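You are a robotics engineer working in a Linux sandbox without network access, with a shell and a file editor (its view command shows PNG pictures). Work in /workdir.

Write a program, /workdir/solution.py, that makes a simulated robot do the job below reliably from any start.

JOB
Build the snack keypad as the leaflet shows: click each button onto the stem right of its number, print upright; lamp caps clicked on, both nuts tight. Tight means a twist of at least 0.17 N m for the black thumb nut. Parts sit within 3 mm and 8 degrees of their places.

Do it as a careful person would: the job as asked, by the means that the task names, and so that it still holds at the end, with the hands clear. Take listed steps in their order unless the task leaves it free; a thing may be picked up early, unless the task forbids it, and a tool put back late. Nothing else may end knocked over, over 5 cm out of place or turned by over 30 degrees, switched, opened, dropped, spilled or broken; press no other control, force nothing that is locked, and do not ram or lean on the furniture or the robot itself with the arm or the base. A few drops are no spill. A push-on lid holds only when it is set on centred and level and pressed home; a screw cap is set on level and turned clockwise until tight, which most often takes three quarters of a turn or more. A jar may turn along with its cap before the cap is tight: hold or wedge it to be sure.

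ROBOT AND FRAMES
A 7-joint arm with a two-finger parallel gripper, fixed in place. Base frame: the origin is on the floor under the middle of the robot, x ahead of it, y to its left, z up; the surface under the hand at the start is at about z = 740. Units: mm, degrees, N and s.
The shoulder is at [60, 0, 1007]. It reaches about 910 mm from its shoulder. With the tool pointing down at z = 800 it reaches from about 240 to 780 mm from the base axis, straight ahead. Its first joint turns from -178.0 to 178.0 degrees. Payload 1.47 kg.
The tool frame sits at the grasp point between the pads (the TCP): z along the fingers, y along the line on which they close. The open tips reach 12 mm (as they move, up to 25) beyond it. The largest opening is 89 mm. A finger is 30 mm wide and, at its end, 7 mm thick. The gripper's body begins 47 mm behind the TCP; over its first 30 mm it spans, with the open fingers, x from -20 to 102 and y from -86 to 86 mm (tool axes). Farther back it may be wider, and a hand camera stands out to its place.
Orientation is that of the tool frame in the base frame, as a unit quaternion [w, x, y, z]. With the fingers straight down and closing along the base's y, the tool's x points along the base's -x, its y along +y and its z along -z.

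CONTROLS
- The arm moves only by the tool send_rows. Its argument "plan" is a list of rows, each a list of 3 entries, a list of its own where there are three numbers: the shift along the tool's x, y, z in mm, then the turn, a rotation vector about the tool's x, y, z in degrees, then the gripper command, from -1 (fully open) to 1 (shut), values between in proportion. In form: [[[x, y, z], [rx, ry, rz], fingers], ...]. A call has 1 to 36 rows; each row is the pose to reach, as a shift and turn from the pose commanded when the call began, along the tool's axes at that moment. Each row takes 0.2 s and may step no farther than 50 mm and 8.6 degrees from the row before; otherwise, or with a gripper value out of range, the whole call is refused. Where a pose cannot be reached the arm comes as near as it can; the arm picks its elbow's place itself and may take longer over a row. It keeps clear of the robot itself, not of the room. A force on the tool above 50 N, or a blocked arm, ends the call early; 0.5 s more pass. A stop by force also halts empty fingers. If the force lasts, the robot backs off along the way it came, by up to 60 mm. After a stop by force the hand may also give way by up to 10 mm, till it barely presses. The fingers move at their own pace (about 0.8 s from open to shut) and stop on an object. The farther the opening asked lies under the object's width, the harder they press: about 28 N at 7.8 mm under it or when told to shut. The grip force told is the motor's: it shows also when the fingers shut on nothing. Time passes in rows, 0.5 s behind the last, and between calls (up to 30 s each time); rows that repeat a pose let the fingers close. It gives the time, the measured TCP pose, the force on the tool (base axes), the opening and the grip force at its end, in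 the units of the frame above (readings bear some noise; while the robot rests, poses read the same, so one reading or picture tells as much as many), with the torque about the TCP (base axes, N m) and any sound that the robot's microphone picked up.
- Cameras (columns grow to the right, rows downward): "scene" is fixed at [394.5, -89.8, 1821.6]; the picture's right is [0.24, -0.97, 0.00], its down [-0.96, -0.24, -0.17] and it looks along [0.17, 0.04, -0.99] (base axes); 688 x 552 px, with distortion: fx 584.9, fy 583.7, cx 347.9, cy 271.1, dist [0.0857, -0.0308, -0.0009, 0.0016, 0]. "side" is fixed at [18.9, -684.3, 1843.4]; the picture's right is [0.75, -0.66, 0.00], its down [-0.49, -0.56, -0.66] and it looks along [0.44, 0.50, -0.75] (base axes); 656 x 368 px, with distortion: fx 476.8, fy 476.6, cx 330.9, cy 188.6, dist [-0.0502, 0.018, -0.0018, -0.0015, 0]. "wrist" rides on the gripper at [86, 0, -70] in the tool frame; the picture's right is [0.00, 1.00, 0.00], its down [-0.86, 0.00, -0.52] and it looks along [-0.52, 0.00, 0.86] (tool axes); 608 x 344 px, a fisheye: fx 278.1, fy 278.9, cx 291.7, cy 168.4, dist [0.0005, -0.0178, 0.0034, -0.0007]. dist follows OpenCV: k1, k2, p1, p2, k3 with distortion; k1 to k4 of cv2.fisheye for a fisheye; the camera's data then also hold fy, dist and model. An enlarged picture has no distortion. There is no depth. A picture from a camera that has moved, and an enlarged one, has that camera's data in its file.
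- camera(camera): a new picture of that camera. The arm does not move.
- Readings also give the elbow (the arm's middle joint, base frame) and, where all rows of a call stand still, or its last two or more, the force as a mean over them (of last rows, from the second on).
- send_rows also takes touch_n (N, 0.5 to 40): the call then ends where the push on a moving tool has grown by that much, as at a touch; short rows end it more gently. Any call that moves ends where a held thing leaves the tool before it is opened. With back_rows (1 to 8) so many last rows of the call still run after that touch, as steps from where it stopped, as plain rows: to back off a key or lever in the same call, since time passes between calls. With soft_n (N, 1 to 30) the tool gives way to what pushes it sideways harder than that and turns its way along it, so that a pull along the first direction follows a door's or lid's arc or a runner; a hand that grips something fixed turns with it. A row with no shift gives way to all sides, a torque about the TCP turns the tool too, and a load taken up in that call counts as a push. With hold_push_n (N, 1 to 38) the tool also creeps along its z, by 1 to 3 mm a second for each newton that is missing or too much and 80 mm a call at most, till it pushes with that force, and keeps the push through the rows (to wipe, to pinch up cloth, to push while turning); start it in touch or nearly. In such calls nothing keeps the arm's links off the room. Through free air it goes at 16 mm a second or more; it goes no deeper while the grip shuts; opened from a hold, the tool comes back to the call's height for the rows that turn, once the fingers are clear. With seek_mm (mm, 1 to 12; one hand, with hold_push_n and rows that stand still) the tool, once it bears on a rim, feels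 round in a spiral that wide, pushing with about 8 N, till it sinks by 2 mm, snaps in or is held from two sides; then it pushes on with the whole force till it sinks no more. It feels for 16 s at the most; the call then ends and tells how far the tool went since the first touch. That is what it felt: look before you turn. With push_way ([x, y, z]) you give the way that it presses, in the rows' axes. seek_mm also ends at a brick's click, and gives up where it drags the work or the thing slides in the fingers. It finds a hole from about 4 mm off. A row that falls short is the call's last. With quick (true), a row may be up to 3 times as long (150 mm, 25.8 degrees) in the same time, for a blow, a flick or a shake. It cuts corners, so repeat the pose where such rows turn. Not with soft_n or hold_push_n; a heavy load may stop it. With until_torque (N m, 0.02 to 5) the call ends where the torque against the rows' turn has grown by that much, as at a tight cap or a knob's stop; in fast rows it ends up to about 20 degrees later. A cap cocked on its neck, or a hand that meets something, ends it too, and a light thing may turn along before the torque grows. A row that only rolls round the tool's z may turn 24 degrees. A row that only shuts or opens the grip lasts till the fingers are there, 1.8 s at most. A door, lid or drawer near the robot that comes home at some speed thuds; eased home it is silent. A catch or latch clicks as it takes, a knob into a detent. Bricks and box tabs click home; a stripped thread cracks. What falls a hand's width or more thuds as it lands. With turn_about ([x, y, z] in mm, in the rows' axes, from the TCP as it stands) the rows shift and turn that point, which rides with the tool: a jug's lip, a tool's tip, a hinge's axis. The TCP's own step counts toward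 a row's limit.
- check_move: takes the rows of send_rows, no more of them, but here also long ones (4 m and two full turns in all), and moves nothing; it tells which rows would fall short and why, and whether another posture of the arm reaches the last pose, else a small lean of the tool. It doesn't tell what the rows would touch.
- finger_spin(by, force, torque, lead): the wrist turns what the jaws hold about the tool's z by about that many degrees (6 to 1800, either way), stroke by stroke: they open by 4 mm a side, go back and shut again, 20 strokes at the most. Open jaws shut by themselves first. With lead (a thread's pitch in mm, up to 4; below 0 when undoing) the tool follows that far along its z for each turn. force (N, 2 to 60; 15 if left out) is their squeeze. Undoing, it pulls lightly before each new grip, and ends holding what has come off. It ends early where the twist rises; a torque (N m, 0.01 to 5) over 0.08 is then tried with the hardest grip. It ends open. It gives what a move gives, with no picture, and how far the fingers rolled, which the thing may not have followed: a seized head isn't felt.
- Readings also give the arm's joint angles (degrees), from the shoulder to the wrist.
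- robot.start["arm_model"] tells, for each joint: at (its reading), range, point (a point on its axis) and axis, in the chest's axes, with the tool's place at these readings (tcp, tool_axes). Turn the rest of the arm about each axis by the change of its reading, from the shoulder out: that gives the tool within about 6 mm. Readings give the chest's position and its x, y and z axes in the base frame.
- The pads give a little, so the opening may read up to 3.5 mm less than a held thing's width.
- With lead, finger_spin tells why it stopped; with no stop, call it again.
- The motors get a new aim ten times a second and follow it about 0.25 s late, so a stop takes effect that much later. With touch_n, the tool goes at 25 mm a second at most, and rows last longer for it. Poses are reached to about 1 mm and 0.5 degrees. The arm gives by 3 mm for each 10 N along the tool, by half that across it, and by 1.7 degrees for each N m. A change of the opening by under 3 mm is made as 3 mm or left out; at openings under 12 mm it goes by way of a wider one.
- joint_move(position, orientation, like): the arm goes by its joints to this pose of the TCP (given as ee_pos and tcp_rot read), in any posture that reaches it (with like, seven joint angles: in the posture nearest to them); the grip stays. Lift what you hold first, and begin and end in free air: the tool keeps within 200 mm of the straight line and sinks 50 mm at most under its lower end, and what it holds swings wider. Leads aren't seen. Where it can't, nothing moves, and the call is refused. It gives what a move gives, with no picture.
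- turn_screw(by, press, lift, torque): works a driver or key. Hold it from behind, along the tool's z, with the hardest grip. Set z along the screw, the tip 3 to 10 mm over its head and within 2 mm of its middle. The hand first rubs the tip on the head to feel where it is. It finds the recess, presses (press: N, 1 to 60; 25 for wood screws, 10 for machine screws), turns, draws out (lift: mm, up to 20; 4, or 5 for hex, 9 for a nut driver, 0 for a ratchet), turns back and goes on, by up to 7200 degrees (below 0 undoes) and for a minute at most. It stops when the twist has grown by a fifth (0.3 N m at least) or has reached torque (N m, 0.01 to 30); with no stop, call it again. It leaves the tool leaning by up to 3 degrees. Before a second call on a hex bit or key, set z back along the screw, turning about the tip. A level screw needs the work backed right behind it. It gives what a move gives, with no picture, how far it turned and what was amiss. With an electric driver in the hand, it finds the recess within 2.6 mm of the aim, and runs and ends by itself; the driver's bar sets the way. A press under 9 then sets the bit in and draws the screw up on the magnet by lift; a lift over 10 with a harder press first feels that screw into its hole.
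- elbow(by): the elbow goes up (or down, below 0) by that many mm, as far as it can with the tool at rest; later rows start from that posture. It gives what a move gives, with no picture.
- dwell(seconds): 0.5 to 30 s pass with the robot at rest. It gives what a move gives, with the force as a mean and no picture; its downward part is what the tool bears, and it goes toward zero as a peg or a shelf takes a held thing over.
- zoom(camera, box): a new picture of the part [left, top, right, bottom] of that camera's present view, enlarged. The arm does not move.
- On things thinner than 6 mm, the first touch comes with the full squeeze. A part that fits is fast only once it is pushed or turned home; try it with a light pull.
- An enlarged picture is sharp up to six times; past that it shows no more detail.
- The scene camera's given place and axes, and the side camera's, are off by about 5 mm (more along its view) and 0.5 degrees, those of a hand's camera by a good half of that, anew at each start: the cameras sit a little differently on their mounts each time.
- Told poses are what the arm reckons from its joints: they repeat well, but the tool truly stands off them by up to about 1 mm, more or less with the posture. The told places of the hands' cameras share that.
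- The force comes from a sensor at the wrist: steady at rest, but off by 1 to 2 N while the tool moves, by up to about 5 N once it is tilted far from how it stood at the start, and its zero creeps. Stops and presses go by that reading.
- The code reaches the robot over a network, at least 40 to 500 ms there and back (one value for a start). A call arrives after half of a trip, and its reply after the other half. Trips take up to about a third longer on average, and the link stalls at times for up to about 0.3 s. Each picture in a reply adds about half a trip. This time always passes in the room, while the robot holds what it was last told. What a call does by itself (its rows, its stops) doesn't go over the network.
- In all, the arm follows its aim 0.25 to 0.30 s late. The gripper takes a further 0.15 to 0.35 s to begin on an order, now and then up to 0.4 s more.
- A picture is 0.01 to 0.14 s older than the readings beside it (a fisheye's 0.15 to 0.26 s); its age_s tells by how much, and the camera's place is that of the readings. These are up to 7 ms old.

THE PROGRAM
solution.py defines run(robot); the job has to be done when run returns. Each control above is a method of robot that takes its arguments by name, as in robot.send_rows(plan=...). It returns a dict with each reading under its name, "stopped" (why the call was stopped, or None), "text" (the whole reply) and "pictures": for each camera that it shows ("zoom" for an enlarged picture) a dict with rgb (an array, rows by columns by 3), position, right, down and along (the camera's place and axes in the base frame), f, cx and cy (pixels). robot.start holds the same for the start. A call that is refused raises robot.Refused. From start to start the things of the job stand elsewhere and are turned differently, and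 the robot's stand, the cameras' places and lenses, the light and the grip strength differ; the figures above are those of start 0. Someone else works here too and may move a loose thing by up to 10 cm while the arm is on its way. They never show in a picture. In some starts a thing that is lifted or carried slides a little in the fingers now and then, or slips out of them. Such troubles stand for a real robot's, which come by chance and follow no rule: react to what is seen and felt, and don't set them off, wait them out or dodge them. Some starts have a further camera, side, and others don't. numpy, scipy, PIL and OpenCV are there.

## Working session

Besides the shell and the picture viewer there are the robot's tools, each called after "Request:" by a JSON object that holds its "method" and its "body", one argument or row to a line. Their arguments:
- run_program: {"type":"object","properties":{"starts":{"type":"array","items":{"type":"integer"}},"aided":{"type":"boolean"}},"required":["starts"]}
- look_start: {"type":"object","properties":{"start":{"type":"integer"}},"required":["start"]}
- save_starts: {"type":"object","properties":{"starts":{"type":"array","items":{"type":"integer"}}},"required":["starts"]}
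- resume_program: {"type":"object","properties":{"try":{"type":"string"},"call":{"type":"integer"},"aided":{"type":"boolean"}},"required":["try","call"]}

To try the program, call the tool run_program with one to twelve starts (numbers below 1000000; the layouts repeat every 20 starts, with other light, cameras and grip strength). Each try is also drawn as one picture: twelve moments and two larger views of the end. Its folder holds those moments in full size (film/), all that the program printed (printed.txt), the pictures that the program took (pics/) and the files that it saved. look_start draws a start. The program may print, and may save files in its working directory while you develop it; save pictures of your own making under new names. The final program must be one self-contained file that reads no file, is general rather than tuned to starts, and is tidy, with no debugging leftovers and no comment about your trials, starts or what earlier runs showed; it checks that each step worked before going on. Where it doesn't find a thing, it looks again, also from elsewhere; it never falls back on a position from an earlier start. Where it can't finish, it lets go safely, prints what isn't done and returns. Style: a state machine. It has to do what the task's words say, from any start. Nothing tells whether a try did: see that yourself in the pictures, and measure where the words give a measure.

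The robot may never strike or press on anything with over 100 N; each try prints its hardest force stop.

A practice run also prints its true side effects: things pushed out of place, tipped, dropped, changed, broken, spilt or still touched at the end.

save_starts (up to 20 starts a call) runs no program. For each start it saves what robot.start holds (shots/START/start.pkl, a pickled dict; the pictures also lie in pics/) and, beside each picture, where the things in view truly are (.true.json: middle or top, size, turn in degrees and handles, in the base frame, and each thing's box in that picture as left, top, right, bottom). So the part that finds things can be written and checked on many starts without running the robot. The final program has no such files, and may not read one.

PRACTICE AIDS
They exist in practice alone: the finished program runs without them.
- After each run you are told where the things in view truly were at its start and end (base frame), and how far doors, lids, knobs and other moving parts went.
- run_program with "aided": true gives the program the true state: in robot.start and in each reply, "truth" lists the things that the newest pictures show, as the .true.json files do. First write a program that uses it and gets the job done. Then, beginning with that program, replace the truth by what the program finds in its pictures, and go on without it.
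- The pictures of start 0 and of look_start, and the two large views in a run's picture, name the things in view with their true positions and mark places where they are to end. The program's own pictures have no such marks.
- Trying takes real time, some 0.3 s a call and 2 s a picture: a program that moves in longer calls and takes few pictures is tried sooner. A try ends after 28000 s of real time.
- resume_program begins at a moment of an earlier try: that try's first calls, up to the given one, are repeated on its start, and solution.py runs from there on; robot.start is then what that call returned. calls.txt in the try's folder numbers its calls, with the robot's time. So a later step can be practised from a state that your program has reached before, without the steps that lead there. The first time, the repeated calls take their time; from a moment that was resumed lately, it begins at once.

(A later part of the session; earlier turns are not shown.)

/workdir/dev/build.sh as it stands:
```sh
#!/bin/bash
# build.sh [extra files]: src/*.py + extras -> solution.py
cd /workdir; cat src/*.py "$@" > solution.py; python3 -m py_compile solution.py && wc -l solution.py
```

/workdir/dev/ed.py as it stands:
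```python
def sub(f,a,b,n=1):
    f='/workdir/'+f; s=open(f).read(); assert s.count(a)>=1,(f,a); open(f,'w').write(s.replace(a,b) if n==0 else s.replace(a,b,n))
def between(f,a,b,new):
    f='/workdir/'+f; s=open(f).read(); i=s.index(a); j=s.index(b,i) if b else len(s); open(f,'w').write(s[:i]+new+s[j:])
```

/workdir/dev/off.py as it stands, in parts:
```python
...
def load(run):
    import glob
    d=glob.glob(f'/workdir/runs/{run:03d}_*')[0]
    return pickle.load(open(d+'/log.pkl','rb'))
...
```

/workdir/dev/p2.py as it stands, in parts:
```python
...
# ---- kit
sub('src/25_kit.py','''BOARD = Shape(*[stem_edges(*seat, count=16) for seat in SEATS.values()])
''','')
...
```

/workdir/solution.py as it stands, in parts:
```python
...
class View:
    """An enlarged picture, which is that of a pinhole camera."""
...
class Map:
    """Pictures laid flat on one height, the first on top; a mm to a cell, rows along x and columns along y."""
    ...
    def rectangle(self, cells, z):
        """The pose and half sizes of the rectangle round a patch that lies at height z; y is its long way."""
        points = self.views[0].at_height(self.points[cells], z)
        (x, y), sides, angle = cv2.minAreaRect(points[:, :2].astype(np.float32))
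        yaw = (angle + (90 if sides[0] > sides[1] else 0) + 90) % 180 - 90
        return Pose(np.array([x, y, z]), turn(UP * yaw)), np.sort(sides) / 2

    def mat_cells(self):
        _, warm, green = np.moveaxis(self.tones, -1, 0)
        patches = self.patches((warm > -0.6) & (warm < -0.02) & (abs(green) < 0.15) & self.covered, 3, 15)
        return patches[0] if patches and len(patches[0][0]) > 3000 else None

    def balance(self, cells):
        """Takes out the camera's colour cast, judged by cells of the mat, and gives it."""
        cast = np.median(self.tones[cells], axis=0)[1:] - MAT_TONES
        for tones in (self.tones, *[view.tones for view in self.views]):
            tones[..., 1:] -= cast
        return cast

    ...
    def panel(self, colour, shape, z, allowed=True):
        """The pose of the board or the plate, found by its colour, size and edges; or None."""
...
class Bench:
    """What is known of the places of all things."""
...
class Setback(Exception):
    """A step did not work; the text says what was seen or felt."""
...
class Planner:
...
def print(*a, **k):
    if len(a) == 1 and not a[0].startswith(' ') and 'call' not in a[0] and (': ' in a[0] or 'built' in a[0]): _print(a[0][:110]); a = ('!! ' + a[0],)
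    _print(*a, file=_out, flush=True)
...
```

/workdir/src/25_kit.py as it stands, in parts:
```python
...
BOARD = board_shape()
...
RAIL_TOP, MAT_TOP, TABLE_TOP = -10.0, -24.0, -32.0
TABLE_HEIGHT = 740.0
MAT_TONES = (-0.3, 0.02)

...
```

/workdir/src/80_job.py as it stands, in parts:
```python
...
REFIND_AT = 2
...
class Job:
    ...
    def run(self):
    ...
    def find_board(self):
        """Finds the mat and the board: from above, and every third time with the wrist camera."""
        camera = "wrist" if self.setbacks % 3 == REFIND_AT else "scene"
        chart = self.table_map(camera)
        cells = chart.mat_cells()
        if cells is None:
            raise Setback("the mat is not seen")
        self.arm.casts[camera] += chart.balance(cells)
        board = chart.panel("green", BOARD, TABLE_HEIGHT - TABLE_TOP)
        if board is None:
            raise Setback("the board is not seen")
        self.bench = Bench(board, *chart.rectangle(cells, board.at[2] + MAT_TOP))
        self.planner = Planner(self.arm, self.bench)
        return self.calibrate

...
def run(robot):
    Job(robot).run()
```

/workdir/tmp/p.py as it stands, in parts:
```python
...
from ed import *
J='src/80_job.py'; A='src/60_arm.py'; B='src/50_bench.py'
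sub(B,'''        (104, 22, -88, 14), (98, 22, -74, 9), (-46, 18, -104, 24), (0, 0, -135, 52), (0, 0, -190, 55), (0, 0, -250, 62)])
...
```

```bash
cd /workdir && python3 - <<'E'
import sys; sys.path.insert(0,'dev')
from ed import sub, between
J='src/80_job.py'
between(J,'        cells = chart.mat_cells()\n','        self.planner = Planner(','''        for _ in range(2):  # with the colour cast taken out, more of the mat may show
            cells = chart.mat_cells()
            if cells is None:
                raise Setback("the mat is not seen")
            self.arm.casts[camera] += chart.balance(cells)
        board = chart.panel("green", BOARD, TABLE_HEIGHT - TABLE_TOP)
        if board is None:
            raise Setback("the board is not seen")
        mat, mat_half = chart.rectangle(cells, board.at[2] + MAT_TOP)
        if 2 * mat_half[1] < 0.95 * MAT_LENGTH and self.setbacks < REFIND_AT:
            raise Setback("the mat is not all in view")
        self.bench = Bench(board, mat, mat_half)
''')
sub('src/25_kit.py','MAT_TONES = (-0.3, 0.02)','MAT_LENGTH, MAT_TONES = 880.0, (-0.3, 0.02)')
E
awk 'length>120{print FILENAME": "FNR}' src/*.py; cd dev; python3 - <<'E'
from lib import *
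def go(run,k):
    fs=sorted(glob.glob(f'{run}/pics/*_zoom.json'),key=lambda f:int(f.split('/')[-1].split('_')[0]))[k:k+4]
    vs=[]
    for f in fs:
        d=json.load(open(f)); d['rgb']=cv2.imread(f.replace('json','png'))[...,::-1]; vs.append(View(d))
    m=Map(vs,(600,0,758),400,750); cast=0
    for _ in range(2):
        c=m.mat_cells(); cast=cast+m.balance(c)
    b=m.panel('green',BOARD,772)
    return run[-3:], np.round(m.rectangle(c,748)[1]).astype(int).tolist(), round(float(cast[0]),2), b is not None
print(go('/workdir/runs/035_start407',4))
print([go(r,0) for r in sorted(glob.glob('/workdir/runs/03[45]_start*'))])
E
cd ..; bash dev/build.sh; rm -rf keep/src_036; cp -r src keep/src_036; cp solution.py keep/solution_036.py; grep -c "open(\|pickle\|imwrite\|truth\|dbg" solution.py
```

```text
('407', [162, 446], 0.27, False)
[('400', [160, 440], 0.09, True), ('401', [159, 439], 0.02, True), ('402', [159, 439], 0.02, True), ('403', [160, 440], 0.02, True), ('404', [161, 441], 0.01, True), ('405', [160, 440], 0.0, True), ('406', [159, 437], -0.02, True), ('407', [162, 238], 0.27, False), ('408', [160, 438], -0.05, True), ('409', [160, 437], 0.04, True), ('410', [159, 437], 0.02, True), ('411', [160, 440], -0.0, True), ('401', [159, 439], 0.02, True), ('403', [160, 440], 0.02, True), ('407', [162, 239], 0.27, False), ('408', [160, 438], -0.05, True), ('412', [159, 439], 0.06, True), ('413', [159, 439], -0.03, True), ('414', [160, 437], -0.02, True), ('415', [163, 447], 0.07, True), ('416', [160, 439], 0.0, True), ('417', [158, 436], -0.07, True), ('418', [158, 435], 0.04, True), ('419', [160, 442], 0.05, True)]
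1858 solution.py
0
```

```bash
cd /workdir; wc -l solution.py; cmp solution.py keep/solution_036.py && echo same; python3 -c "import ast;ast.parse(open('solution.py').read());print('ok')"; grep -n "open(\|pickle\|imwrite\|truth" solution.py | head
```

```text
1858 solution.py
same
ok
```

Request:
{"method": "run_program", "body": {
  "starts": [500,501,502,503,504,505,506,507,508,509,510,511]
}}

```text
start 500: the program ran to its end; ended at 1780 s after 765 calls; force stops 0; side effects: none; picture: runs/036_start500/film.png
truly, at the start (base frame, mm): face plate middle [705.0, 265.0, 772.0], turned -90.0 degrees; number button middle [679.0, -244.0, 757.0], turned -115.0 degrees; number button middle [697.0, -396.0, 757.0], turned 30.0 degrees; number button middle [570.0, -245.0, 757.0], turned -93.0 degrees; number button middle [558.0, -354.0, 757.0], turned 104.0 degrees; number button middle [569.0, -301.0, 757.0], turned -99.0 degrees; number button middle [627.0, -195.0, 757.0], turned -75.0 degrees; number button middle [626.0, -296.0, 757.0], turned -99.0 degrees; number button middle [628.0, -350.0, 757.0], turned -108.0 degrees; number button middle [565.0, -166.0, 757.0], turned 176.0 degrees; number button middle [779.0, -280.0, 757.0], turned 161.0 degrees; number button middle [628.0, -249.0, 757.0], turned -75.0 degrees; number button middle [687.0, -171.0, 757.0], turned 170.0 degrees; cancel button middle [584.0, 122.0, 757.0], turned -117.0 degrees; red lamp cap middle [445.0, 62.0, 747.0], turned 100.0 degrees; green lamp cap middle [600.0, 169.0, 755.0], turned -106.0 degrees
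truly, at the end (base frame, mm): face plate middle [661.0, -20.0, 789.0], turned -90.0 degrees; number button middle [680.0, 37.0, 784.0], turned -90.0 degrees; number button middle [680.0, -1.0, 784.0], turned -88.0 degrees; number button middle [680.0, -39.0, 784.0], turned -90.0 degrees; number button middle [680.0, -77.0, 784.0], turned -90.0 degrees; number button middle [644.0, 37.0, 784.0], turned -89.0 degrees; number button middle [644.0, -1.0, 784.0], turned -91.0 degrees; number button middle [644.0, -39.0, 784.0], turned -91.0 degrees; number button middle [644.0, -77.0, 784.0], turned -88.0 degrees; number button middle [608.0, 37.0, 784.0], turned -90.0 degrees; number button middle [608.0, -1.0, 784.0], turned -89.0 degrees; number button middle [608.0, -39.0, 784.0], turned -90.0 degrees; number button middle [608.0, -77.0, 784.0], turned -89.0 degrees; cancel button middle [715.0, -77.0, 784.0], turned -89.0 degrees; red lamp cap middle [715.0, 46.0, 784.0], turned -103.0 degrees; green lamp cap middle [715.0, 16.0, 784.0], turned 149.0 degrees
2: it has turned in the fingers
5: it has turned in the fingers
The keypad is built.

start 501: the program ran to its end; ended at 1736 s after 969 calls; force stops 0; side effects: none; picture: runs/036_start501/film.png
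truly, at the start (base frame, mm): face plate middle [755.0, 315.0, 772.0], turned -90.0 degrees; number button middle [729.0, -194.0, 757.0], turned -115.0 degrees; number button middle [763.0, -294.0, 757.0], turned 83.0 degrees; number button middle [620.0, -195.0, 757.0], turned -93.0 degrees; number button middle [622.0, -304.0, 757.0], turned -105.0 degrees; number button middle [551.0, -241.0, 751.0], turned 85.0 degrees; number button middle [681.0, -113.0, 757.0], turned 156.0 degrees; number button middle [676.0, -246.0, 757.0], turned -99.0 degrees; number button middle [678.0, -300.0, 757.0], turned -108.0 degrees; number button middle [593.0, -71.0, 757.0], turned 69.0 degrees; number button middle [730.0, -251.0, 757.0], turned -93.0 degrees; number button middle [678.0, -199.0, 757.0], turned -75.0 degrees; number button middle [761.0, -113.0, 757.0], turned 175.0 degrees; cancel button middle [587.0, 293.0, 757.0], turned -125.0 degrees; red lamp cap middle [587.0, 205.0, 755.0], turned 32.0 degrees; green lamp cap middle [611.0, 105.0, 755.0], turned -145.0 degrees
truly, at the end (base frame, mm): face plate middle [711.0, 30.0, 789.0], turned -90.0 degrees; number button middle [730.0, 87.0, 784.0], turned -92.0 degrees; number button middle [730.0, 49.0, 784.0], turned -89.0 degrees; number button middle [730.0, 11.0, 784.0], turned -89.0 degrees; number button middle [730.0, -27.0, 784.0], turned -90.0 degrees; number button middle [694.0, 87.0, 784.0], turned -91.0 degrees; number button middle [694.0, 49.0, 784.0], turned -89.0 degrees; number button middle [694.0, 11.0, 784.0], turned -90.0 degrees; number button middle [694.0, -27.0, 784.0], turned -89.0 degrees; number button middle [658.0, 87.0, 784.0], turned -90.0 degrees; number button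 middle [658.0, 49.0, 784.0], turned -90.0 degrees; number button middle [658.0, 11.0, 784.0], turned -91.0 degrees; number button middle [658.0, -27.0, 784.0], turned -90.0 degrees; cancel button middle [765.0, -27.0, 784.0], turned -91.0 degrees; red lamp cap middle [765.0, 96.0, 784.0], turned 88.0 degrees; green lamp cap middle [765.0, 66.0, 784.0], turned 43.0 degrees
2: it slipped out of the fingers
right nut: a move was stopped: the held thing left the tool; the commanded pose is now the measured one
right nut: there is no way to take it
right nut: there is no way to take it
right nut: there is no way to take it
right nut: too many tries to search
Not done: right nut

start 502: the program ran to its end; ended at 1435 s after 720 calls; force stops 0; side effects: none; picture: runs/036_start502/film.png
truly, at the start (base frame, mm): face plate middle [655.0, 265.0, 772.0], turned -90.0 degrees; number button middle [629.0, -244.0, 757.0], turned -115.0 degrees; number button middle [700.0, -349.0, 757.0], turned -110.0 degrees; number button middle [520.0, -245.0, 757.0], turned -93.0 degrees; number button middle [522.0, -354.0, 757.0], turned -105.0 degrees; number button middle [496.0, -291.0, 757.0], turned 79.0 degrees; number button middle [577.0, -195.0, 757.0], turned -75.0 degrees; number button middle [576.0, -296.0, 757.0], turned -99.0 degrees; number button middle [573.0, -333.0, 757.0], turned 89.0 degrees; number button middle [483.0, -179.0, 757.0], turned 139.0 degrees; number button middle [630.0, -301.0, 757.0], turned -93.0 degrees; number button middle [578.0, -249.0, 757.0], turned -75.0 degrees; number button middle [633.0, -192.0, 757.0], turned -103.0 degrees; cancel button middle [367.0, 169.0, 749.0], turned -80.0 degrees; red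 lamp cap middle [365.0, 58.0, 747.0], turned 169.0 degrees; green lamp cap middle [444.0, 86.0, 747.0], turned -89.0 degrees
truly, at the end (base frame, mm): face plate middle [610.0, -21.0, 789.0], turned -90.0 degrees; number button middle [630.0, 37.0, 784.0], turned -90.0 degrees; number button middle [630.0, -1.0, 784.0], turned -90.0 degrees; number button middle [630.0, -39.0, 784.0], turned -89.0 degrees; number button middle [630.0, -77.0, 784.0], turned -90.0 degrees; number button middle [594.0, 37.0, 784.0], turned -91.0 degrees; number button middle [594.0, -1.0, 784.0], turned -91.0 degrees; number button middle [594.0, -39.0, 784.0], turned -90.0 degrees; number button middle [594.0, -77.0, 784.0], turned -90.0 degrees; number button middle [558.0, 37.0, 784.0], turned -90.0 degrees; number button middle [558.0, -1.0, 784.0], turned -90.0 degrees; number button middle [558.0, -39.0, 784.0], turned -90.0 degrees; number button middle [558.0, -77.0, 784.0], turned -91.0 degrees; cancel button middle [665.0, -77.0, 784.0], turned -90.0 degrees; red lamp cap middle [665.0, 46.0, 784.0], turned -61.0 degrees; green lamp cap middle [665.0, 16.0, 784.0], turned -19.0 degrees
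The keypad is built.

start 503: the program ran to its end; ended at 1485 s after 776 calls; force stops 0; side effects: none; picture: runs/036_start503/film.png
truly, at the start (base frame, mm): face plate middle [655.0, 115.0, 772.0], turned -90.0 degrees; number button middle [629.0, -394.0, 757.0], turned -115.0 degrees; number button middle [685.0, -501.0, 757.0], turned 92.0 degrees; number button middle [453.0, -405.0, 751.0], turned 88.0 degrees; number button middle [453.0, -490.0, 749.0], turned 7.0 degrees; number button middle [519.0, -451.0, 757.0], turned -99.0 degrees; number button middle [577.0, -345.0, 757.0], turned -75.0 degrees; number button middle [576.0, -446.0, 757.0], turned -99.0 degrees; number button middle [578.0, -500.0, 757.0], turned -108.0 degrees; number button middle [503.0, -315.0, 757.0], turned -145.0 degrees; number button middle [630.0, -451.0, 757.0], turned -93.0 degrees; number button middle [578.0, -399.0, 757.0], turned -75.0 degrees; number button middle [630.0, -325.0, 757.0], turned -28.0 degrees; cancel button middle [485.0, 36.0, 757.0], turned 10.0 degrees; red lamp cap middle [532.0, -22.0, 755.0], turned 121.0 degrees; green lamp cap middle [535.0, 35.0, 755.0], turned 74.0 degrees
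truly, at the end (base frame, mm): face plate middle [610.0, -170.0, 789.0], turned -90.0 degrees; number button middle [630.0, -113.0, 784.0], turned -90.0 degrees; number button middle [630.0, -151.0, 784.0], turned -89.0 degrees; number button middle [630.0, -189.0, 784.0], turned -89.0 degrees; number button middle [630.0, -227.0, 784.0], turned -90.0 degrees; number button middle [594.0, -113.0, 784.0], turned -90.0 degrees; number button middle [594.0, -151.0, 784.0], turned -91.0 degrees; number button middle [594.0, -189.0, 784.0], turned -91.0 degrees; number button middle [594.0, -227.0, 784.0], turned -90.0 degrees; number button middle [558.0, -113.0, 784.0], turned -89.0 degrees; number button middle [558.0, -151.0, 784.0], turned -90.0 degrees; number button middle [558.0, -189.0, 784.0], turned -90.0 degrees; number button middle [558.0, -227.0, 784.0], turned -90.0 degrees; cancel button middle [665.0, -227.0, 784.0], turned -90.0 degrees; red lamp cap middle [665.0, -104.0, 784.0], turned 68.0 degrees; green lamp cap middle [665.0, -134.0, 784.0], turned 3.0 degrees
The keypad is built.

start 504: the program ran to its end; ended at 1419 s after 721 calls; force stops 0; side effects: none; picture: runs/036_start504/film.png
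truly, at the start (base frame, mm): face plate middle [655.0, 215.0, 772.0], turned -90.0 degrees; number button middle [629.0, -294.0, 757.0], turned -115.0 degrees; number button middle [660.0, -422.0, 757.0], turned 92.0 degrees; number button middle [520.0, -295.0, 757.0], turned -93.0 degrees; number button middle [522.0, -404.0, 757.0], turned -105.0 degrees; number button middle [519.0, -351.0, 757.0], turned -99.0 degrees; number button middle [577.0, -245.0, 757.0], turned -75.0 degrees; number button middle [576.0, -346.0, 757.0], turned -99.0 degrees; number button middle [578.0, -400.0, 757.0], turned -108.0 degrees; number button middle [440.0, -177.0, 749.0], turned -170.0 degrees; number button middle [630.0, -351.0, 757.0], turned -93.0 degrees; number button middle [578.0, -299.0, 757.0], turned -75.0 degrees; number button middle [633.0, -242.0, 757.0], turned -103.0 degrees; cancel button middle [454.0, 93.0, 751.0], turned -92.0 degrees; red lamp cap middle [553.0, 173.0, 755.0], turned 143.0 degrees; green lamp cap middle [557.0, 205.0, 755.0], turned -5.0 degrees
truly, at the end (base frame, mm): face plate middle [609.0, -70.0, 789.0], turned -90.0 degrees; number button middle [629.0, -13.0, 784.0], turned -91.0 degrees; number button middle [629.0, -51.0, 784.0], turned -89.0 degrees; number button middle [630.0, -89.0, 784.0], turned -88.0 degrees; number button middle [630.0, -127.0, 784.0], turned -91.0 degrees; number button middle [593.0, -13.0, 784.0], turned -91.0 degrees; number button middle [593.0, -51.0, 784.0], turned -91.0 degrees; number button middle [594.0, -89.0, 784.0], turned -91.0 degrees; number button middle [594.0, -127.0, 784.0], turned -89.0 degrees; number button middle [557.0, -13.0, 784.0], turned -91.0 degrees; number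 button middle [557.0, -51.0, 784.0], turned -90.0 degrees; number button middle [558.0, -89.0, 784.0], turned -91.0 degrees; number button middle [558.0, -127.0, 784.0], turned -90.0 degrees; cancel button middle [665.0, -126.0, 784.0], turned -90.0 degrees; red lamp cap middle [664.0, -3.0, 784.0], turned -94.0 degrees; green lamp cap middle [664.0, -33.0, 784.0], turned 28.0 degrees
5: it has turned in the fingers
The keypad is built.

start 505: the program ran to its end; ended at 1367 s after 723 calls; force stops 0; side effects: none; picture: runs/036_start505/film.png
truly, at the start (base frame, mm): face plate middle [655.0, 215.0, 772.0], turned -90.0 degrees; number button middle [629.0, -294.0, 757.0], turned -115.0 degrees; number button middle [628.0, -445.0, 757.0], turned -84.0 degrees; number button middle [464.0, -286.0, 753.0], turned 23.0 degrees; number button middle [359.0, -392.0, 749.0], turned 43.0 degrees; number button middle [452.0, -363.0, 751.0], turned -86.0 degrees; number button middle [577.0, -245.0, 757.0], turned -75.0 degrees; number button middle [576.0, -346.0, 757.0], turned -99.0 degrees; number button middle [578.0, -400.0, 757.0], turned -108.0 degrees; number button middle [377.0, -144.0, 749.0], turned 23.0 degrees; number button middle [625.0, -362.0, 757.0], turned 138.0 degrees; number button middle [578.0, -299.0, 757.0], turned -75.0 degrees; number button middle [660.0, -249.0, 757.0], turned 14.0 degrees; cancel button middle [528.0, 82.0, 757.0], turned 28.0 degrees; red lamp cap middle [412.0, 44.0, 747.0], turned 178.0 degrees; green lamp cap middle [404.0, 119.0, 747.0], turned -136.0 degrees
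truly, at the end (base frame, mm): face plate middle [610.0, -71.0, 789.0], turned -90.0 degrees; number button middle [630.0, -13.0, 784.0], turned -91.0 degrees; number button middle [630.0, -51.0, 784.0], turned -90.0 degrees; number button middle [630.0, -89.0, 784.0], turned -90.0 degrees; number button middle [630.0, -127.0, 784.0], turned -90.0 degrees; number button middle [594.0, -13.0, 784.0], turned -90.0 degrees; number button middle [594.0, -51.0, 784.0], turned -91.0 degrees; number button middle [594.0, -89.0, 784.0], turned -91.0 degrees; number button middle [594.0, -127.0, 784.0], turned -89.0 degrees; number button middle [558.0, -13.0, 784.0], turned -90.0 degrees; number button middle [558.0, -51.0, 784.0], turned -89.0 degrees; number button middle [558.0, -89.0, 784.0], turned -90.0 degrees; number button middle [558.0, -127.0, 784.0], turned -90.0 degrees; cancel button middle [665.0, -127.0, 784.0], turned -90.0 degrees; red lamp cap middle [665.0, -4.0, 784.0], turned -80.0 degrees; green lamp cap middle [665.0, -34.0, 784.0], turned 20.0 degrees
The keypad is built.

start 506: the program ran to its end; ended at 1590 s after 719 calls; force stops 0; side effects: none; picture: runs/036_start506/film.png
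truly, at the start (base frame, mm): face plate middle [705.0, 315.0, 772.0], turned -90.0 degrees; number button middle [679.0, -194.0, 757.0], turned -115.0 degrees; number button middle [735.0, -362.0, 757.0], turned 17.0 degrees; number button middle [570.0, -195.0, 757.0], turned -93.0 degrees; number button middle [560.0, -359.0, 757.0], turned -4.0 degrees; number button middle [569.0, -251.0, 757.0], turned -99.0 degrees; number button middle [634.0, -119.0, 757.0], turned -59.0 degrees; number button middle [626.0, -246.0, 757.0], turned -99.0 degrees; number button middle [658.0, -333.0, 757.0], turned 85.0 degrees; number button middle [574.0, -132.0, 757.0], turned 34.0 degrees; number button middle [751.0, -233.0, 757.0], turned -31.0 degrees; number button middle [628.0, -199.0, 757.0], turned -75.0 degrees; number button middle [683.0, -142.0, 757.0], turned -103.0 degrees; cancel button middle [488.0, 244.0, 749.0], turned 162.0 degrees; red lamp cap middle [423.0, 97.0, 747.0], turned -114.0 degrees; green lamp cap middle [504.0, 311.0, 747.0], turned 121.0 degrees
truly, at the end (base frame, mm): face plate middle [660.0, 30.0, 789.0], turned -90.0 degrees; number button middle [680.0, 87.0, 784.0], turned -91.0 degrees; number button middle [680.0, 49.0, 784.0], turned -91.0 degrees; number button middle [680.0, 11.0, 784.0], turned -88.0 degrees; number button middle [680.0, -27.0, 784.0], turned -90.0 degrees; number button middle [644.0, 87.0, 784.0], turned -91.0 degrees; number button middle [644.0, 49.0, 784.0], turned -90.0 degrees; number button middle [644.0, 11.0, 784.0], turned -91.0 degrees; number button middle [644.0, -27.0, 784.0], turned -90.0 degrees; number button middle [608.0, 87.0, 784.0], turned -90.0 degrees; number button middle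 [608.0, 49.0, 784.0], turned -91.0 degrees; number button middle [608.0, 11.0, 784.0], turned -91.0 degrees; number button middle [608.0, -27.0, 784.0], turned -89.0 degrees; cancel button middle [715.0, -27.0, 784.0], turned -89.0 degrees; red lamp cap middle [715.0, 96.0, 784.0], turned -110.0 degrees; green lamp cap middle [715.0, 66.0, 784.0], turned 58.0 degrees
The keypad is built.

start 507: the program ran to its end; ended at 1559 s after 767 calls; force stops 0; side effects: none; picture: runs/036_start507/film.png
truly, at the start (base frame, mm): face plate middle [655.0, 215.0, 772.0], turned -90.0 degrees; number button middle [648.0, -302.0, 757.0], turned 131.0 degrees; number button middle [632.0, -473.0, 757.0], turned 48.0 degrees; number button middle [454.0, -292.0, 751.0], turned 72.0 degrees; number button middle [358.0, -363.0, 749.0], turned -119.0 degrees; number button middle [519.0, -351.0, 757.0], turned -99.0 degrees; number button middle [577.0, -245.0, 757.0], turned -75.0 degrees; number button middle [576.0, -346.0, 757.0], turned -99.0 degrees; number button middle [611.0, -423.0, 757.0], turned -64.0 degrees; number button middle [449.0, -206.0, 751.0], turned -91.0 degrees; number button middle [630.0, -351.0, 757.0], turned -93.0 degrees; number button middle [578.0, -299.0, 757.0], turned -75.0 degrees; number button middle [684.0, -216.0, 757.0], turned -18.0 degrees; cancel button middle [490.0, 106.0, 757.0], turned -68.0 degrees; red lamp cap middle [488.0, 49.0, 755.0], turned 9.0 degrees; green lamp cap middle [441.0, 209.0, 747.0], turned 166.0 degrees
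truly, at the end (base frame, mm): face plate middle [609.0, -70.0, 789.0], turned -90.0 degrees; number button middle [630.0, -13.0, 784.0], turned -91.0 degrees; number button middle [630.0, -51.0, 784.0], turned -90.0 degrees; number button middle [630.0, -89.0, 784.0], turned -88.0 degrees; number button middle [630.0, -127.0, 784.0], turned -90.0 degrees; number button middle [594.0, -13.0, 784.0], turned -90.0 degrees; number button middle [594.0, -51.0, 784.0], turned -91.0 degrees; number button middle [594.0, -89.0, 784.0], turned -90.0 degrees; number button middle [594.0, -127.0, 784.0], turned -91.0 degrees; number button middle [558.0, -13.0, 784.0], turned -90.0 degrees; number button middle [558.0, -51.0, 784.0], turned -90.0 degrees; number button middle [558.0, -89.0, 784.0], turned -90.0 degrees; number button middle [558.0, -127.0, 784.0], turned -89.0 degrees; cancel button middle [665.0, -127.0, 784.0], turned -90.0 degrees; red lamp cap middle [665.0, -4.0, 784.0], turned 86.0 degrees; green lamp cap middle [665.0, -34.0, 784.0], turned -138.0 degrees
red cap: the fingers closed to 0.0 mm instead of 15.0 mm
The keypad is built.

start 508: the program ran to its end; ended at 1474 s after 696 calls; force stops 0; side effects: none; picture: runs/036_start508/film.png
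truly, at the start (base frame, mm): face plate middle [655.0, 365.0, 772.0], turned -90.0 degrees; number button middle [631.0, -153.0, 757.0], turned 58.0 degrees; number button middle [651.0, -288.0, 757.0], turned -115.0 degrees; number button middle [520.0, -145.0, 757.0], turned -93.0 degrees; number button middle [430.0, -262.0, 749.0], turned -87.0 degrees; number button middle [488.0, -195.0, 757.0], turned 159.0 degrees; number button middle [577.0, -95.0, 757.0], turned -75.0 degrees; number button middle [576.0, -196.0, 757.0], turned -99.0 degrees; number button middle [580.0, -272.0, 757.0], turned -162.0 degrees; number button middle [511.0, -68.0, 757.0], turned 77.0 degrees; number button middle [657.0, -208.0, 757.0], turned 39.0 degrees; number button middle [578.0, -149.0, 757.0], turned -75.0 degrees; number button middle [706.0, -79.0, 757.0], turned 62.0 degrees; cancel button middle [544.0, 235.0, 757.0], turned 157.0 degrees; red lamp cap middle [458.0, 165.0, 747.0], turned -169.0 degrees; green lamp cap middle [555.0, 364.0, 755.0], turned 32.0 degrees
truly, at the end (base frame, mm): face plate middle [610.0, 80.0, 789.0], turned -90.0 degrees; number button middle [630.0, 137.0, 784.0], turned -91.0 degrees; number button middle [630.0, 99.0, 784.0], turned -90.0 degrees; number button middle [630.0, 61.0, 784.0], turned -88.0 degrees; number button middle [630.0, 23.0, 784.0], turned -91.0 degrees; number button middle [594.0, 137.0, 784.0], turned -91.0 degrees; number button middle [594.0, 99.0, 784.0], turned -91.0 degrees; number button middle [594.0, 61.0, 784.0], turned -91.0 degrees; number button middle [594.0, 23.0, 784.0], turned -90.0 degrees; number button middle [558.0, 137.0, 784.0], turned -91.0 degrees; number button middle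 [558.0, 99.0, 784.0], turned -90.0 degrees; number button middle [558.0, 61.0, 784.0], turned -91.0 degrees; number button middle [558.0, 23.0, 784.0], turned -90.0 degrees; cancel button middle [665.0, 23.0, 784.0], turned -90.0 degrees; red lamp cap middle [665.0, 146.0, 784.0], turned 179.0 degrees; green lamp cap middle [665.0, 116.0, 784.0], turned -68.0 degrees
The keypad is built.

start 509: the program ran to its end; ended at 1360 s after 703 calls; force stops 0; side effects: none; picture: runs/036_start509/film.png
truly, at the start (base frame, mm): face plate middle [655.0, 215.0, 772.0], turned -90.0 degrees; number button middle [629.0, -294.0, 757.0], turned -115.0 degrees; number button middle [662.0, -402.0, 757.0], turned -44.0 degrees; number button middle [402.0, -176.0, 749.0], turned -104.0 degrees; number button middle [398.0, -381.0, 749.0], turned -134.0 degrees; number button middle [516.0, -327.0, 757.0], turned -7.0 degrees; number button middle [577.0, -245.0, 757.0], turned -75.0 degrees; number button middle [576.0, -346.0, 757.0], turned -99.0 degrees; number button middle [578.0, -400.0, 757.0], turned -108.0 degrees; number button middle [443.0, -180.0, 749.0], turned -84.0 degrees; number button middle [630.0, -351.0, 757.0], turned -93.0 degrees; number button middle [578.0, -299.0, 757.0], turned -75.0 degrees; number button middle [680.0, -233.0, 757.0], turned -24.0 degrees; cancel button middle [525.0, 100.0, 757.0], turned -99.0 degrees; red lamp cap middle [367.0, 144.0, 747.0], turned -159.0 degrees; green lamp cap middle [414.0, 229.0, 747.0], turned -143.0 degrees
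truly, at the end (base frame, mm): face plate middle [609.0, -71.0, 789.0], turned -90.0 degrees; number button middle [630.0, -13.0, 784.0], turned -91.0 degrees; number button middle [630.0, -51.0, 784.0], turned -89.0 degrees; number button middle [630.0, -89.0, 784.0], turned -89.0 degrees; number button middle [630.0, -127.0, 784.0], turned -91.0 degrees; number button middle [594.0, -13.0, 784.0], turned -91.0 degrees; number button middle [594.0, -51.0, 784.0], turned -90.0 degrees; number button middle [594.0, -89.0, 784.0], turned -90.0 degrees; number button middle [594.0, -127.0, 784.0], turned -89.0 degrees; number button middle [558.0, -13.0, 784.0], turned -90.0 degrees; number button middle [558.0, -51.0, 784.0], turned -90.0 degrees; number button middle [558.0, -89.0, 784.0], turned -90.0 degrees; number button middle [558.0, -127.0, 784.0], turned -90.0 degrees; cancel button middle [665.0, -127.0, 784.0], turned -90.0 degrees; red lamp cap middle [665.0, -4.0, 784.0], turned -52.0 degrees; green lamp cap middle [665.0, -34.0, 784.0], turned -152.0 degrees
The keypad is built.

start 510: the program ran to its end; ended at 1549 s after 757 calls; force stops 0; side effects: none; picture: runs/036_start510/film.png
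truly, at the start (base frame, mm): face plate middle [655.0, 215.0, 772.0], turned -90.0 degrees; number button middle [630.0, -305.0, 757.0], turned -28.0 degrees; number button middle [610.0, -464.0, 757.0], turned -130.0 degrees; number button middle [392.0, -278.0, 749.0], turned 9.0 degrees; number button middle [423.0, -362.0, 749.0], turned -27.0 degrees; number button middle [519.0, -351.0, 757.0], turned -99.0 degrees; number button middle [577.0, -245.0, 757.0], turned -75.0 degrees; number button middle [576.0, -346.0, 757.0], turned -99.0 degrees; number button middle [578.0, -400.0, 757.0], turned -108.0 degrees; number button middle [421.0, -158.0, 749.0], turned 70.0 degrees; number button middle [630.0, -351.0, 757.0], turned -93.0 degrees; number button middle [578.0, -299.0, 757.0], turned -75.0 degrees; number button middle [633.0, -242.0, 757.0], turned -103.0 degrees; cancel button middle [525.0, 100.0, 757.0], turned -99.0 degrees; red lamp cap middle [494.0, 208.0, 755.0], turned -106.0 degrees; green lamp cap middle [482.0, 71.0, 755.0], turned -15.0 degrees
truly, at the end (base frame, mm): face plate middle [610.0, -70.0, 789.0], turned -90.0 degrees; number button middle [630.0, -13.0, 784.0], turned -90.0 degrees; number button middle [630.0, -51.0, 784.0], turned -90.0 degrees; number button middle [630.0, -89.0, 784.0], turned -89.0 degrees; number button middle [630.0, -127.0, 784.0], turned -90.0 degrees; number button middle [594.0, -13.0, 784.0], turned -90.0 degrees; number button middle [594.0, -51.0, 784.0], turned -91.0 degrees; number button middle [594.0, -89.0, 784.0], turned -91.0 degrees; number button middle [594.0, -127.0, 784.0], turned -89.0 degrees; number button middle [558.0, -13.0, 784.0], turned -90.0 degrees; number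 button middle [558.0, -51.0, 784.0], turned -91.0 degrees; number button middle [558.0, -89.0, 784.0], turned -90.0 degrees; number button middle [558.0, -127.0, 784.0], turned -89.0 degrees; cancel button middle [665.0, -127.0, 784.0], turned -89.0 degrees; red lamp cap middle [665.0, -4.0, 784.0], turned 81.0 degrees; green lamp cap middle [665.0, -34.0, 784.0], turned -125.0 degrees
The keypad is built.

start 511: the program ran to its end; ended at 1481 s after 704 calls; force stops 0; side effects: none; picture: runs/036_start511/film.png
truly, at the start (base frame, mm): face plate middle [705.0, 265.0, 772.0], turned -90.0 degrees; number button middle [679.0, -244.0, 757.0], turned -115.0 degrees; number button middle [675.0, -424.0, 757.0], turned 156.0 degrees; number button middle [570.0, -245.0, 757.0], turned -93.0 degrees; number button middle [559.0, -435.0, 757.0], turned 65.0 degrees; number button middle [569.0, -301.0, 757.0], turned -99.0 degrees; number button middle [627.0, -195.0, 757.0], turned -75.0 degrees; number button middle [626.0, -296.0, 757.0], turned -99.0 degrees; number button middle [628.0, -350.0, 757.0], turned -108.0 degrees; number button middle [436.0, -135.0, 749.0], turned 108.0 degrees; number button middle [680.0, -301.0, 757.0], turned -93.0 degrees; number button middle [628.0, -249.0, 757.0], turned -75.0 degrees; number button middle [683.0, -192.0, 757.0], turned -103.0 degrees; cancel button middle [436.0, 147.0, 749.0], turned 62.0 degrees; red lamp cap middle [586.0, 127.0, 755.0], turned -104.0 degrees; green lamp cap middle [544.0, 108.0, 755.0], turned -152.0 degrees
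truly, at the end (base frame, mm): face plate middle [660.0, -20.0, 789.0], turned -90.0 degrees; number button middle [680.0, 37.0, 784.0], turned -91.0 degrees; number button middle [680.0, -1.0, 784.0], turned -90.0 degrees; number button middle [680.0, -39.0, 784.0], turned -89.0 degrees; number button middle [680.0, -77.0, 784.0], turned -90.0 degrees; number button middle [644.0, 37.0, 784.0], turned -91.0 degrees; number button middle [644.0, -1.0, 784.0], turned -90.0 degrees; number button middle [644.0, -39.0, 784.0], turned -91.0 degrees; number button middle [644.0, -77.0, 784.0], turned -89.0 degrees; number button middle [608.0, 37.0, 784.0], turned -91.0 degrees; number button middle [608.0, -1.0, 784.0], turned -90.0 degrees; number button middle [608.0, -39.0, 784.0], turned -91.0 degrees; number button middle [608.0, -77.0, 784.0], turned -90.0 degrees; cancel button middle [715.0, -77.0, 784.0], turned -89.0 degrees; red lamp cap middle [715.0, 46.0, 784.0], turned 79.0 degrees; green lamp cap middle [715.0, 16.0, 784.0], turned 155.0 degrees
left nut: a move was stopped: stopped in row 4: the held thing left the tool; the commanded pose is now the measured one
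The keypad is built.
```

View /workdir/runs/036_start501/film.png

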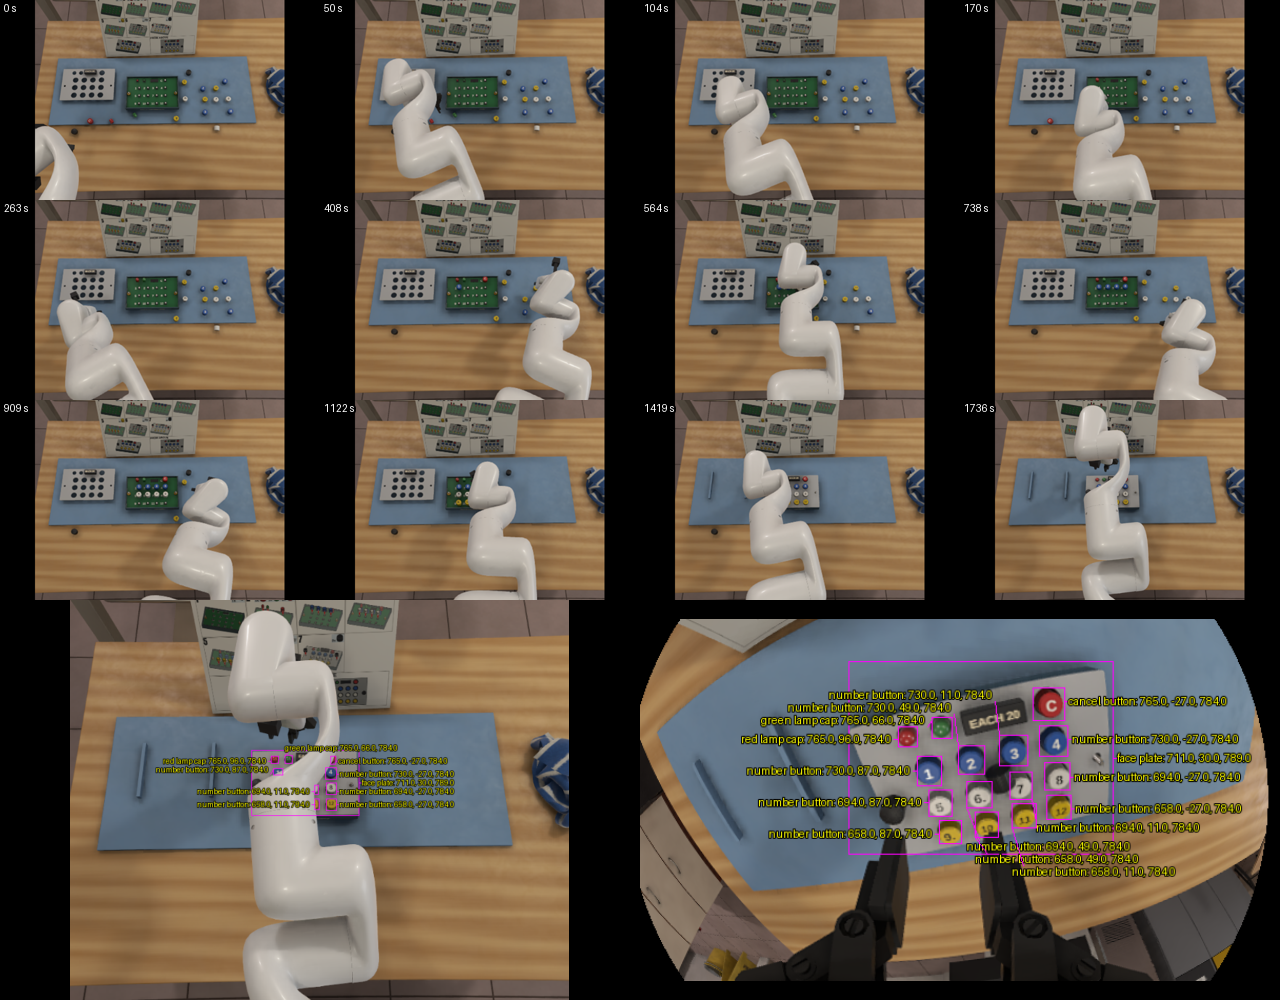

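```bash
cd /workdir; ls runs/036_start501 runs/036_start501/film; ls runs/036_start501/pics | tail -40; tail -n 300 runs/036_start501/calls.txt | cut -c1-200 | head -150; wc -l src/*
```

```text
runs/036_start501:
calls.txt
film
film.png
pics
printed.txt
solution.py

runs/036_start501/film:
00_0s.png
01_50s.png
02_104s.png
03_170s.png
04_263s.png
05_408s.png
06_564s.png
07_738s.png
08_909s.png
09_1122s.png
10_1419s.png
11_1736s.png
949_zoom.json
949_zoom.png
952_zoom.json
952_zoom.png
955_zoom.json
955_zoom.png
958_zoom.json
958_zoom.png
961_zoom.json
961_zoom.png
962_zoom.json
962_zoom.png
965_zoom.json
965_zoom.png
968_zoom.json
968_zoom.png
973_zoom.json
973_zoom.png
974_zoom.json
974_zoom.png
975_zoom.json
975_zoom.png
976_zoom.json
976_zoom.png
979_zoom.json
979_zoom.png
980_zoom.json
980_zoom.png
981_zoom.json
981_zoom.png
982_zoom.json
982_zoom.png
988_zoom.json
988_zoom.png
991_zoom.json
991_zoom.png
994_zoom.json
994_zoom.png
997_zoom.json
997_zoom.png
667 1125.3 s send_rows
668 1127.0 s send_rows
669 1129.2 s send_rows
670 1131.6 s send_rows
671 1131.8 s zoom
672 1133.5 s joint_move
673 1134.7 s dwell
674 1135.0 s zoom
675 1137.3 s joint_move
676 1138.6 s dwell
677 1138.8 s zoom
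678 1141.6 s send_rows
679 1144.7 s joint_move
680 1146.0 s dwell
681 1146.2 s zoom
682 1146.5 s zoom
683 1149.6 s send_rows
684 1151.9 s send_rows
685 1156.4 s send_rows
686 1158.4 s joint_move
687 1159.6 s dwell
688 1159.8 s zoom
689 1160.2 s zoom
690 1161.6 s send_rows
691 1163.6 s send_rows
692 1164.7 s send_rows
693 1165.9 s send_rows
694 1169.0 s send_rows
695 1171.2 s send_rows
696 1173.5 s send_rows
697 1174.9 s joint_move
698 1176.2 s dwell
699 1176.4 s zoom
700 1178.8 s joint_move
701 1180.1 s dwell
702 1180.3 s zoom
703 1183.6 s joint_move
704 1184.8 s dwell
705 1186.6 s send_rows
706 1186.8 s zoom
707 1187.2 s zoom
708 1188.9 s send_rows
709 1192.8 s joint_move
710 1194.0 s dwell
711 1194.3 s zoom
712 1198.0 s send_rows
713 1202.2 s joint_move
714 1203.5 s dwell
715 1203.7 s zoom
716 1204.1 s zoom
717 1207.2 s send_rows
718 1209.1 s send_rows
719 1212.0 s send_rows
720 1213.9 s joint_move
721 1215.1 s dwell
722 1215.3 s zoom
723 1218.2 s send_rows
724 1220.0 s send_rows
725 1221.9 s send_rows
726 1224.3 s send_rows
727 1225.9 s joint_move
728 1227.2 s dwell
729 1227.4 s zoom
730 1227.8 s zoom
731 1232.4 s joint_move
732 1233.6 s dwell
733 1233.8 s zoom
734 1236.2 s send_rows
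735 1240.3 s joint_move
736 1241.5 s dwell
737 1241.8 s zoom
738 1242.2 s zoom
739 1245.1 s send_rows
740 1246.8 s send_rows
741 1249.8 s send_rows
742 1251.1 s send_rows
743 1252.7 s joint_move
744 1253.9 s dwell
745 1254.1 s zoom
746 1256.3 s send_rows
747 1257.6 s send_rows
748 1258.8 s send_rows
749 1260.4 s send_rows
750 1263.2 s send_rows
751 1313.6 s finger_spin
752 1364.8 s finger_spin
753 1418.9 s finger_spin
754 1431.6 s finger_spin
755 1434.0 s send_rows
756 1434.2 s zoom
757 1436.5 s joint_move
758 1437.8 s dwell
759 1438.0 s zoom
760 1438.4 s zoom
761 1442.6 s joint_move
762 1443.8 s dwell
763 1444.0 s zoom
764 1446.2 s send_rows
765 1450.3 s joint_move
766 1451.5 s dwell
767 1451.8 s zoom
768 1452.1 s zoom
769 1455.3 s send_rows
770 1457.0 s send_rows
771 1460.0 s send_rows
772 1461.8 s joint_move
773 1463.5 s send_rows
774 1465.9 s send_rows
775 1469.0 s joint_move
776 1470.2 s dwell
777 1470.4 s zoom
778 1470.8 s zoom
779 1471.1 s zoom
780 1471.5 s zoom
781 1477.1 s joint_move
782 1478.3 s dwell
783 1478.5 s zoom
784 1478.9 s zoom
785 1479.2 s zoom
786 1479.6 s zoom
787 1484.5 s joint_move
788 1485.7 s dwell
789 1486.0 s zoom
790 1487.9 s joint_move
791 1489.1 s dwell
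792 1489.4 s zoom
793 1491.8 s joint_move
794 1493.0 s dwell
795 1493.2 s zoom
796 1494.9 s joint_move
797 1496.1 s dwell
798 1496.4 s zoom
799 1498.8 s joint_move
800 1500.0 s dwell
801 1500.2 s zoom
802 1502.7 s joint_move
803 1503.9 s dwell
804 1504.1 s zoom
805 1505.9 s joint_move
806 1507.2 s dwell
807 1507.4 s zoom
808 1509.1 s joint_move
809 1510.3 s dwell
810 1510.6 s zoom
811 1513.1 s joint_move
812 1514.3 s dwell
813 1514.5 s zoom
814 1516.6 s joint_move
815 1517.8 s dwell
816 1518.1 s zoom
   86 src/10_head.py
   59 src/20_shapes.py
   81 src/25_kit.py
   37 src/26_prints.py
  147 src/30_view.py
  240 src/35_parts.py
   24 src/40_calib.py
  212 src/50_bench.py
  215 src/60_arm.py
  233 src/65_plan.py
  524 src/80_job.py
 1858 total
```

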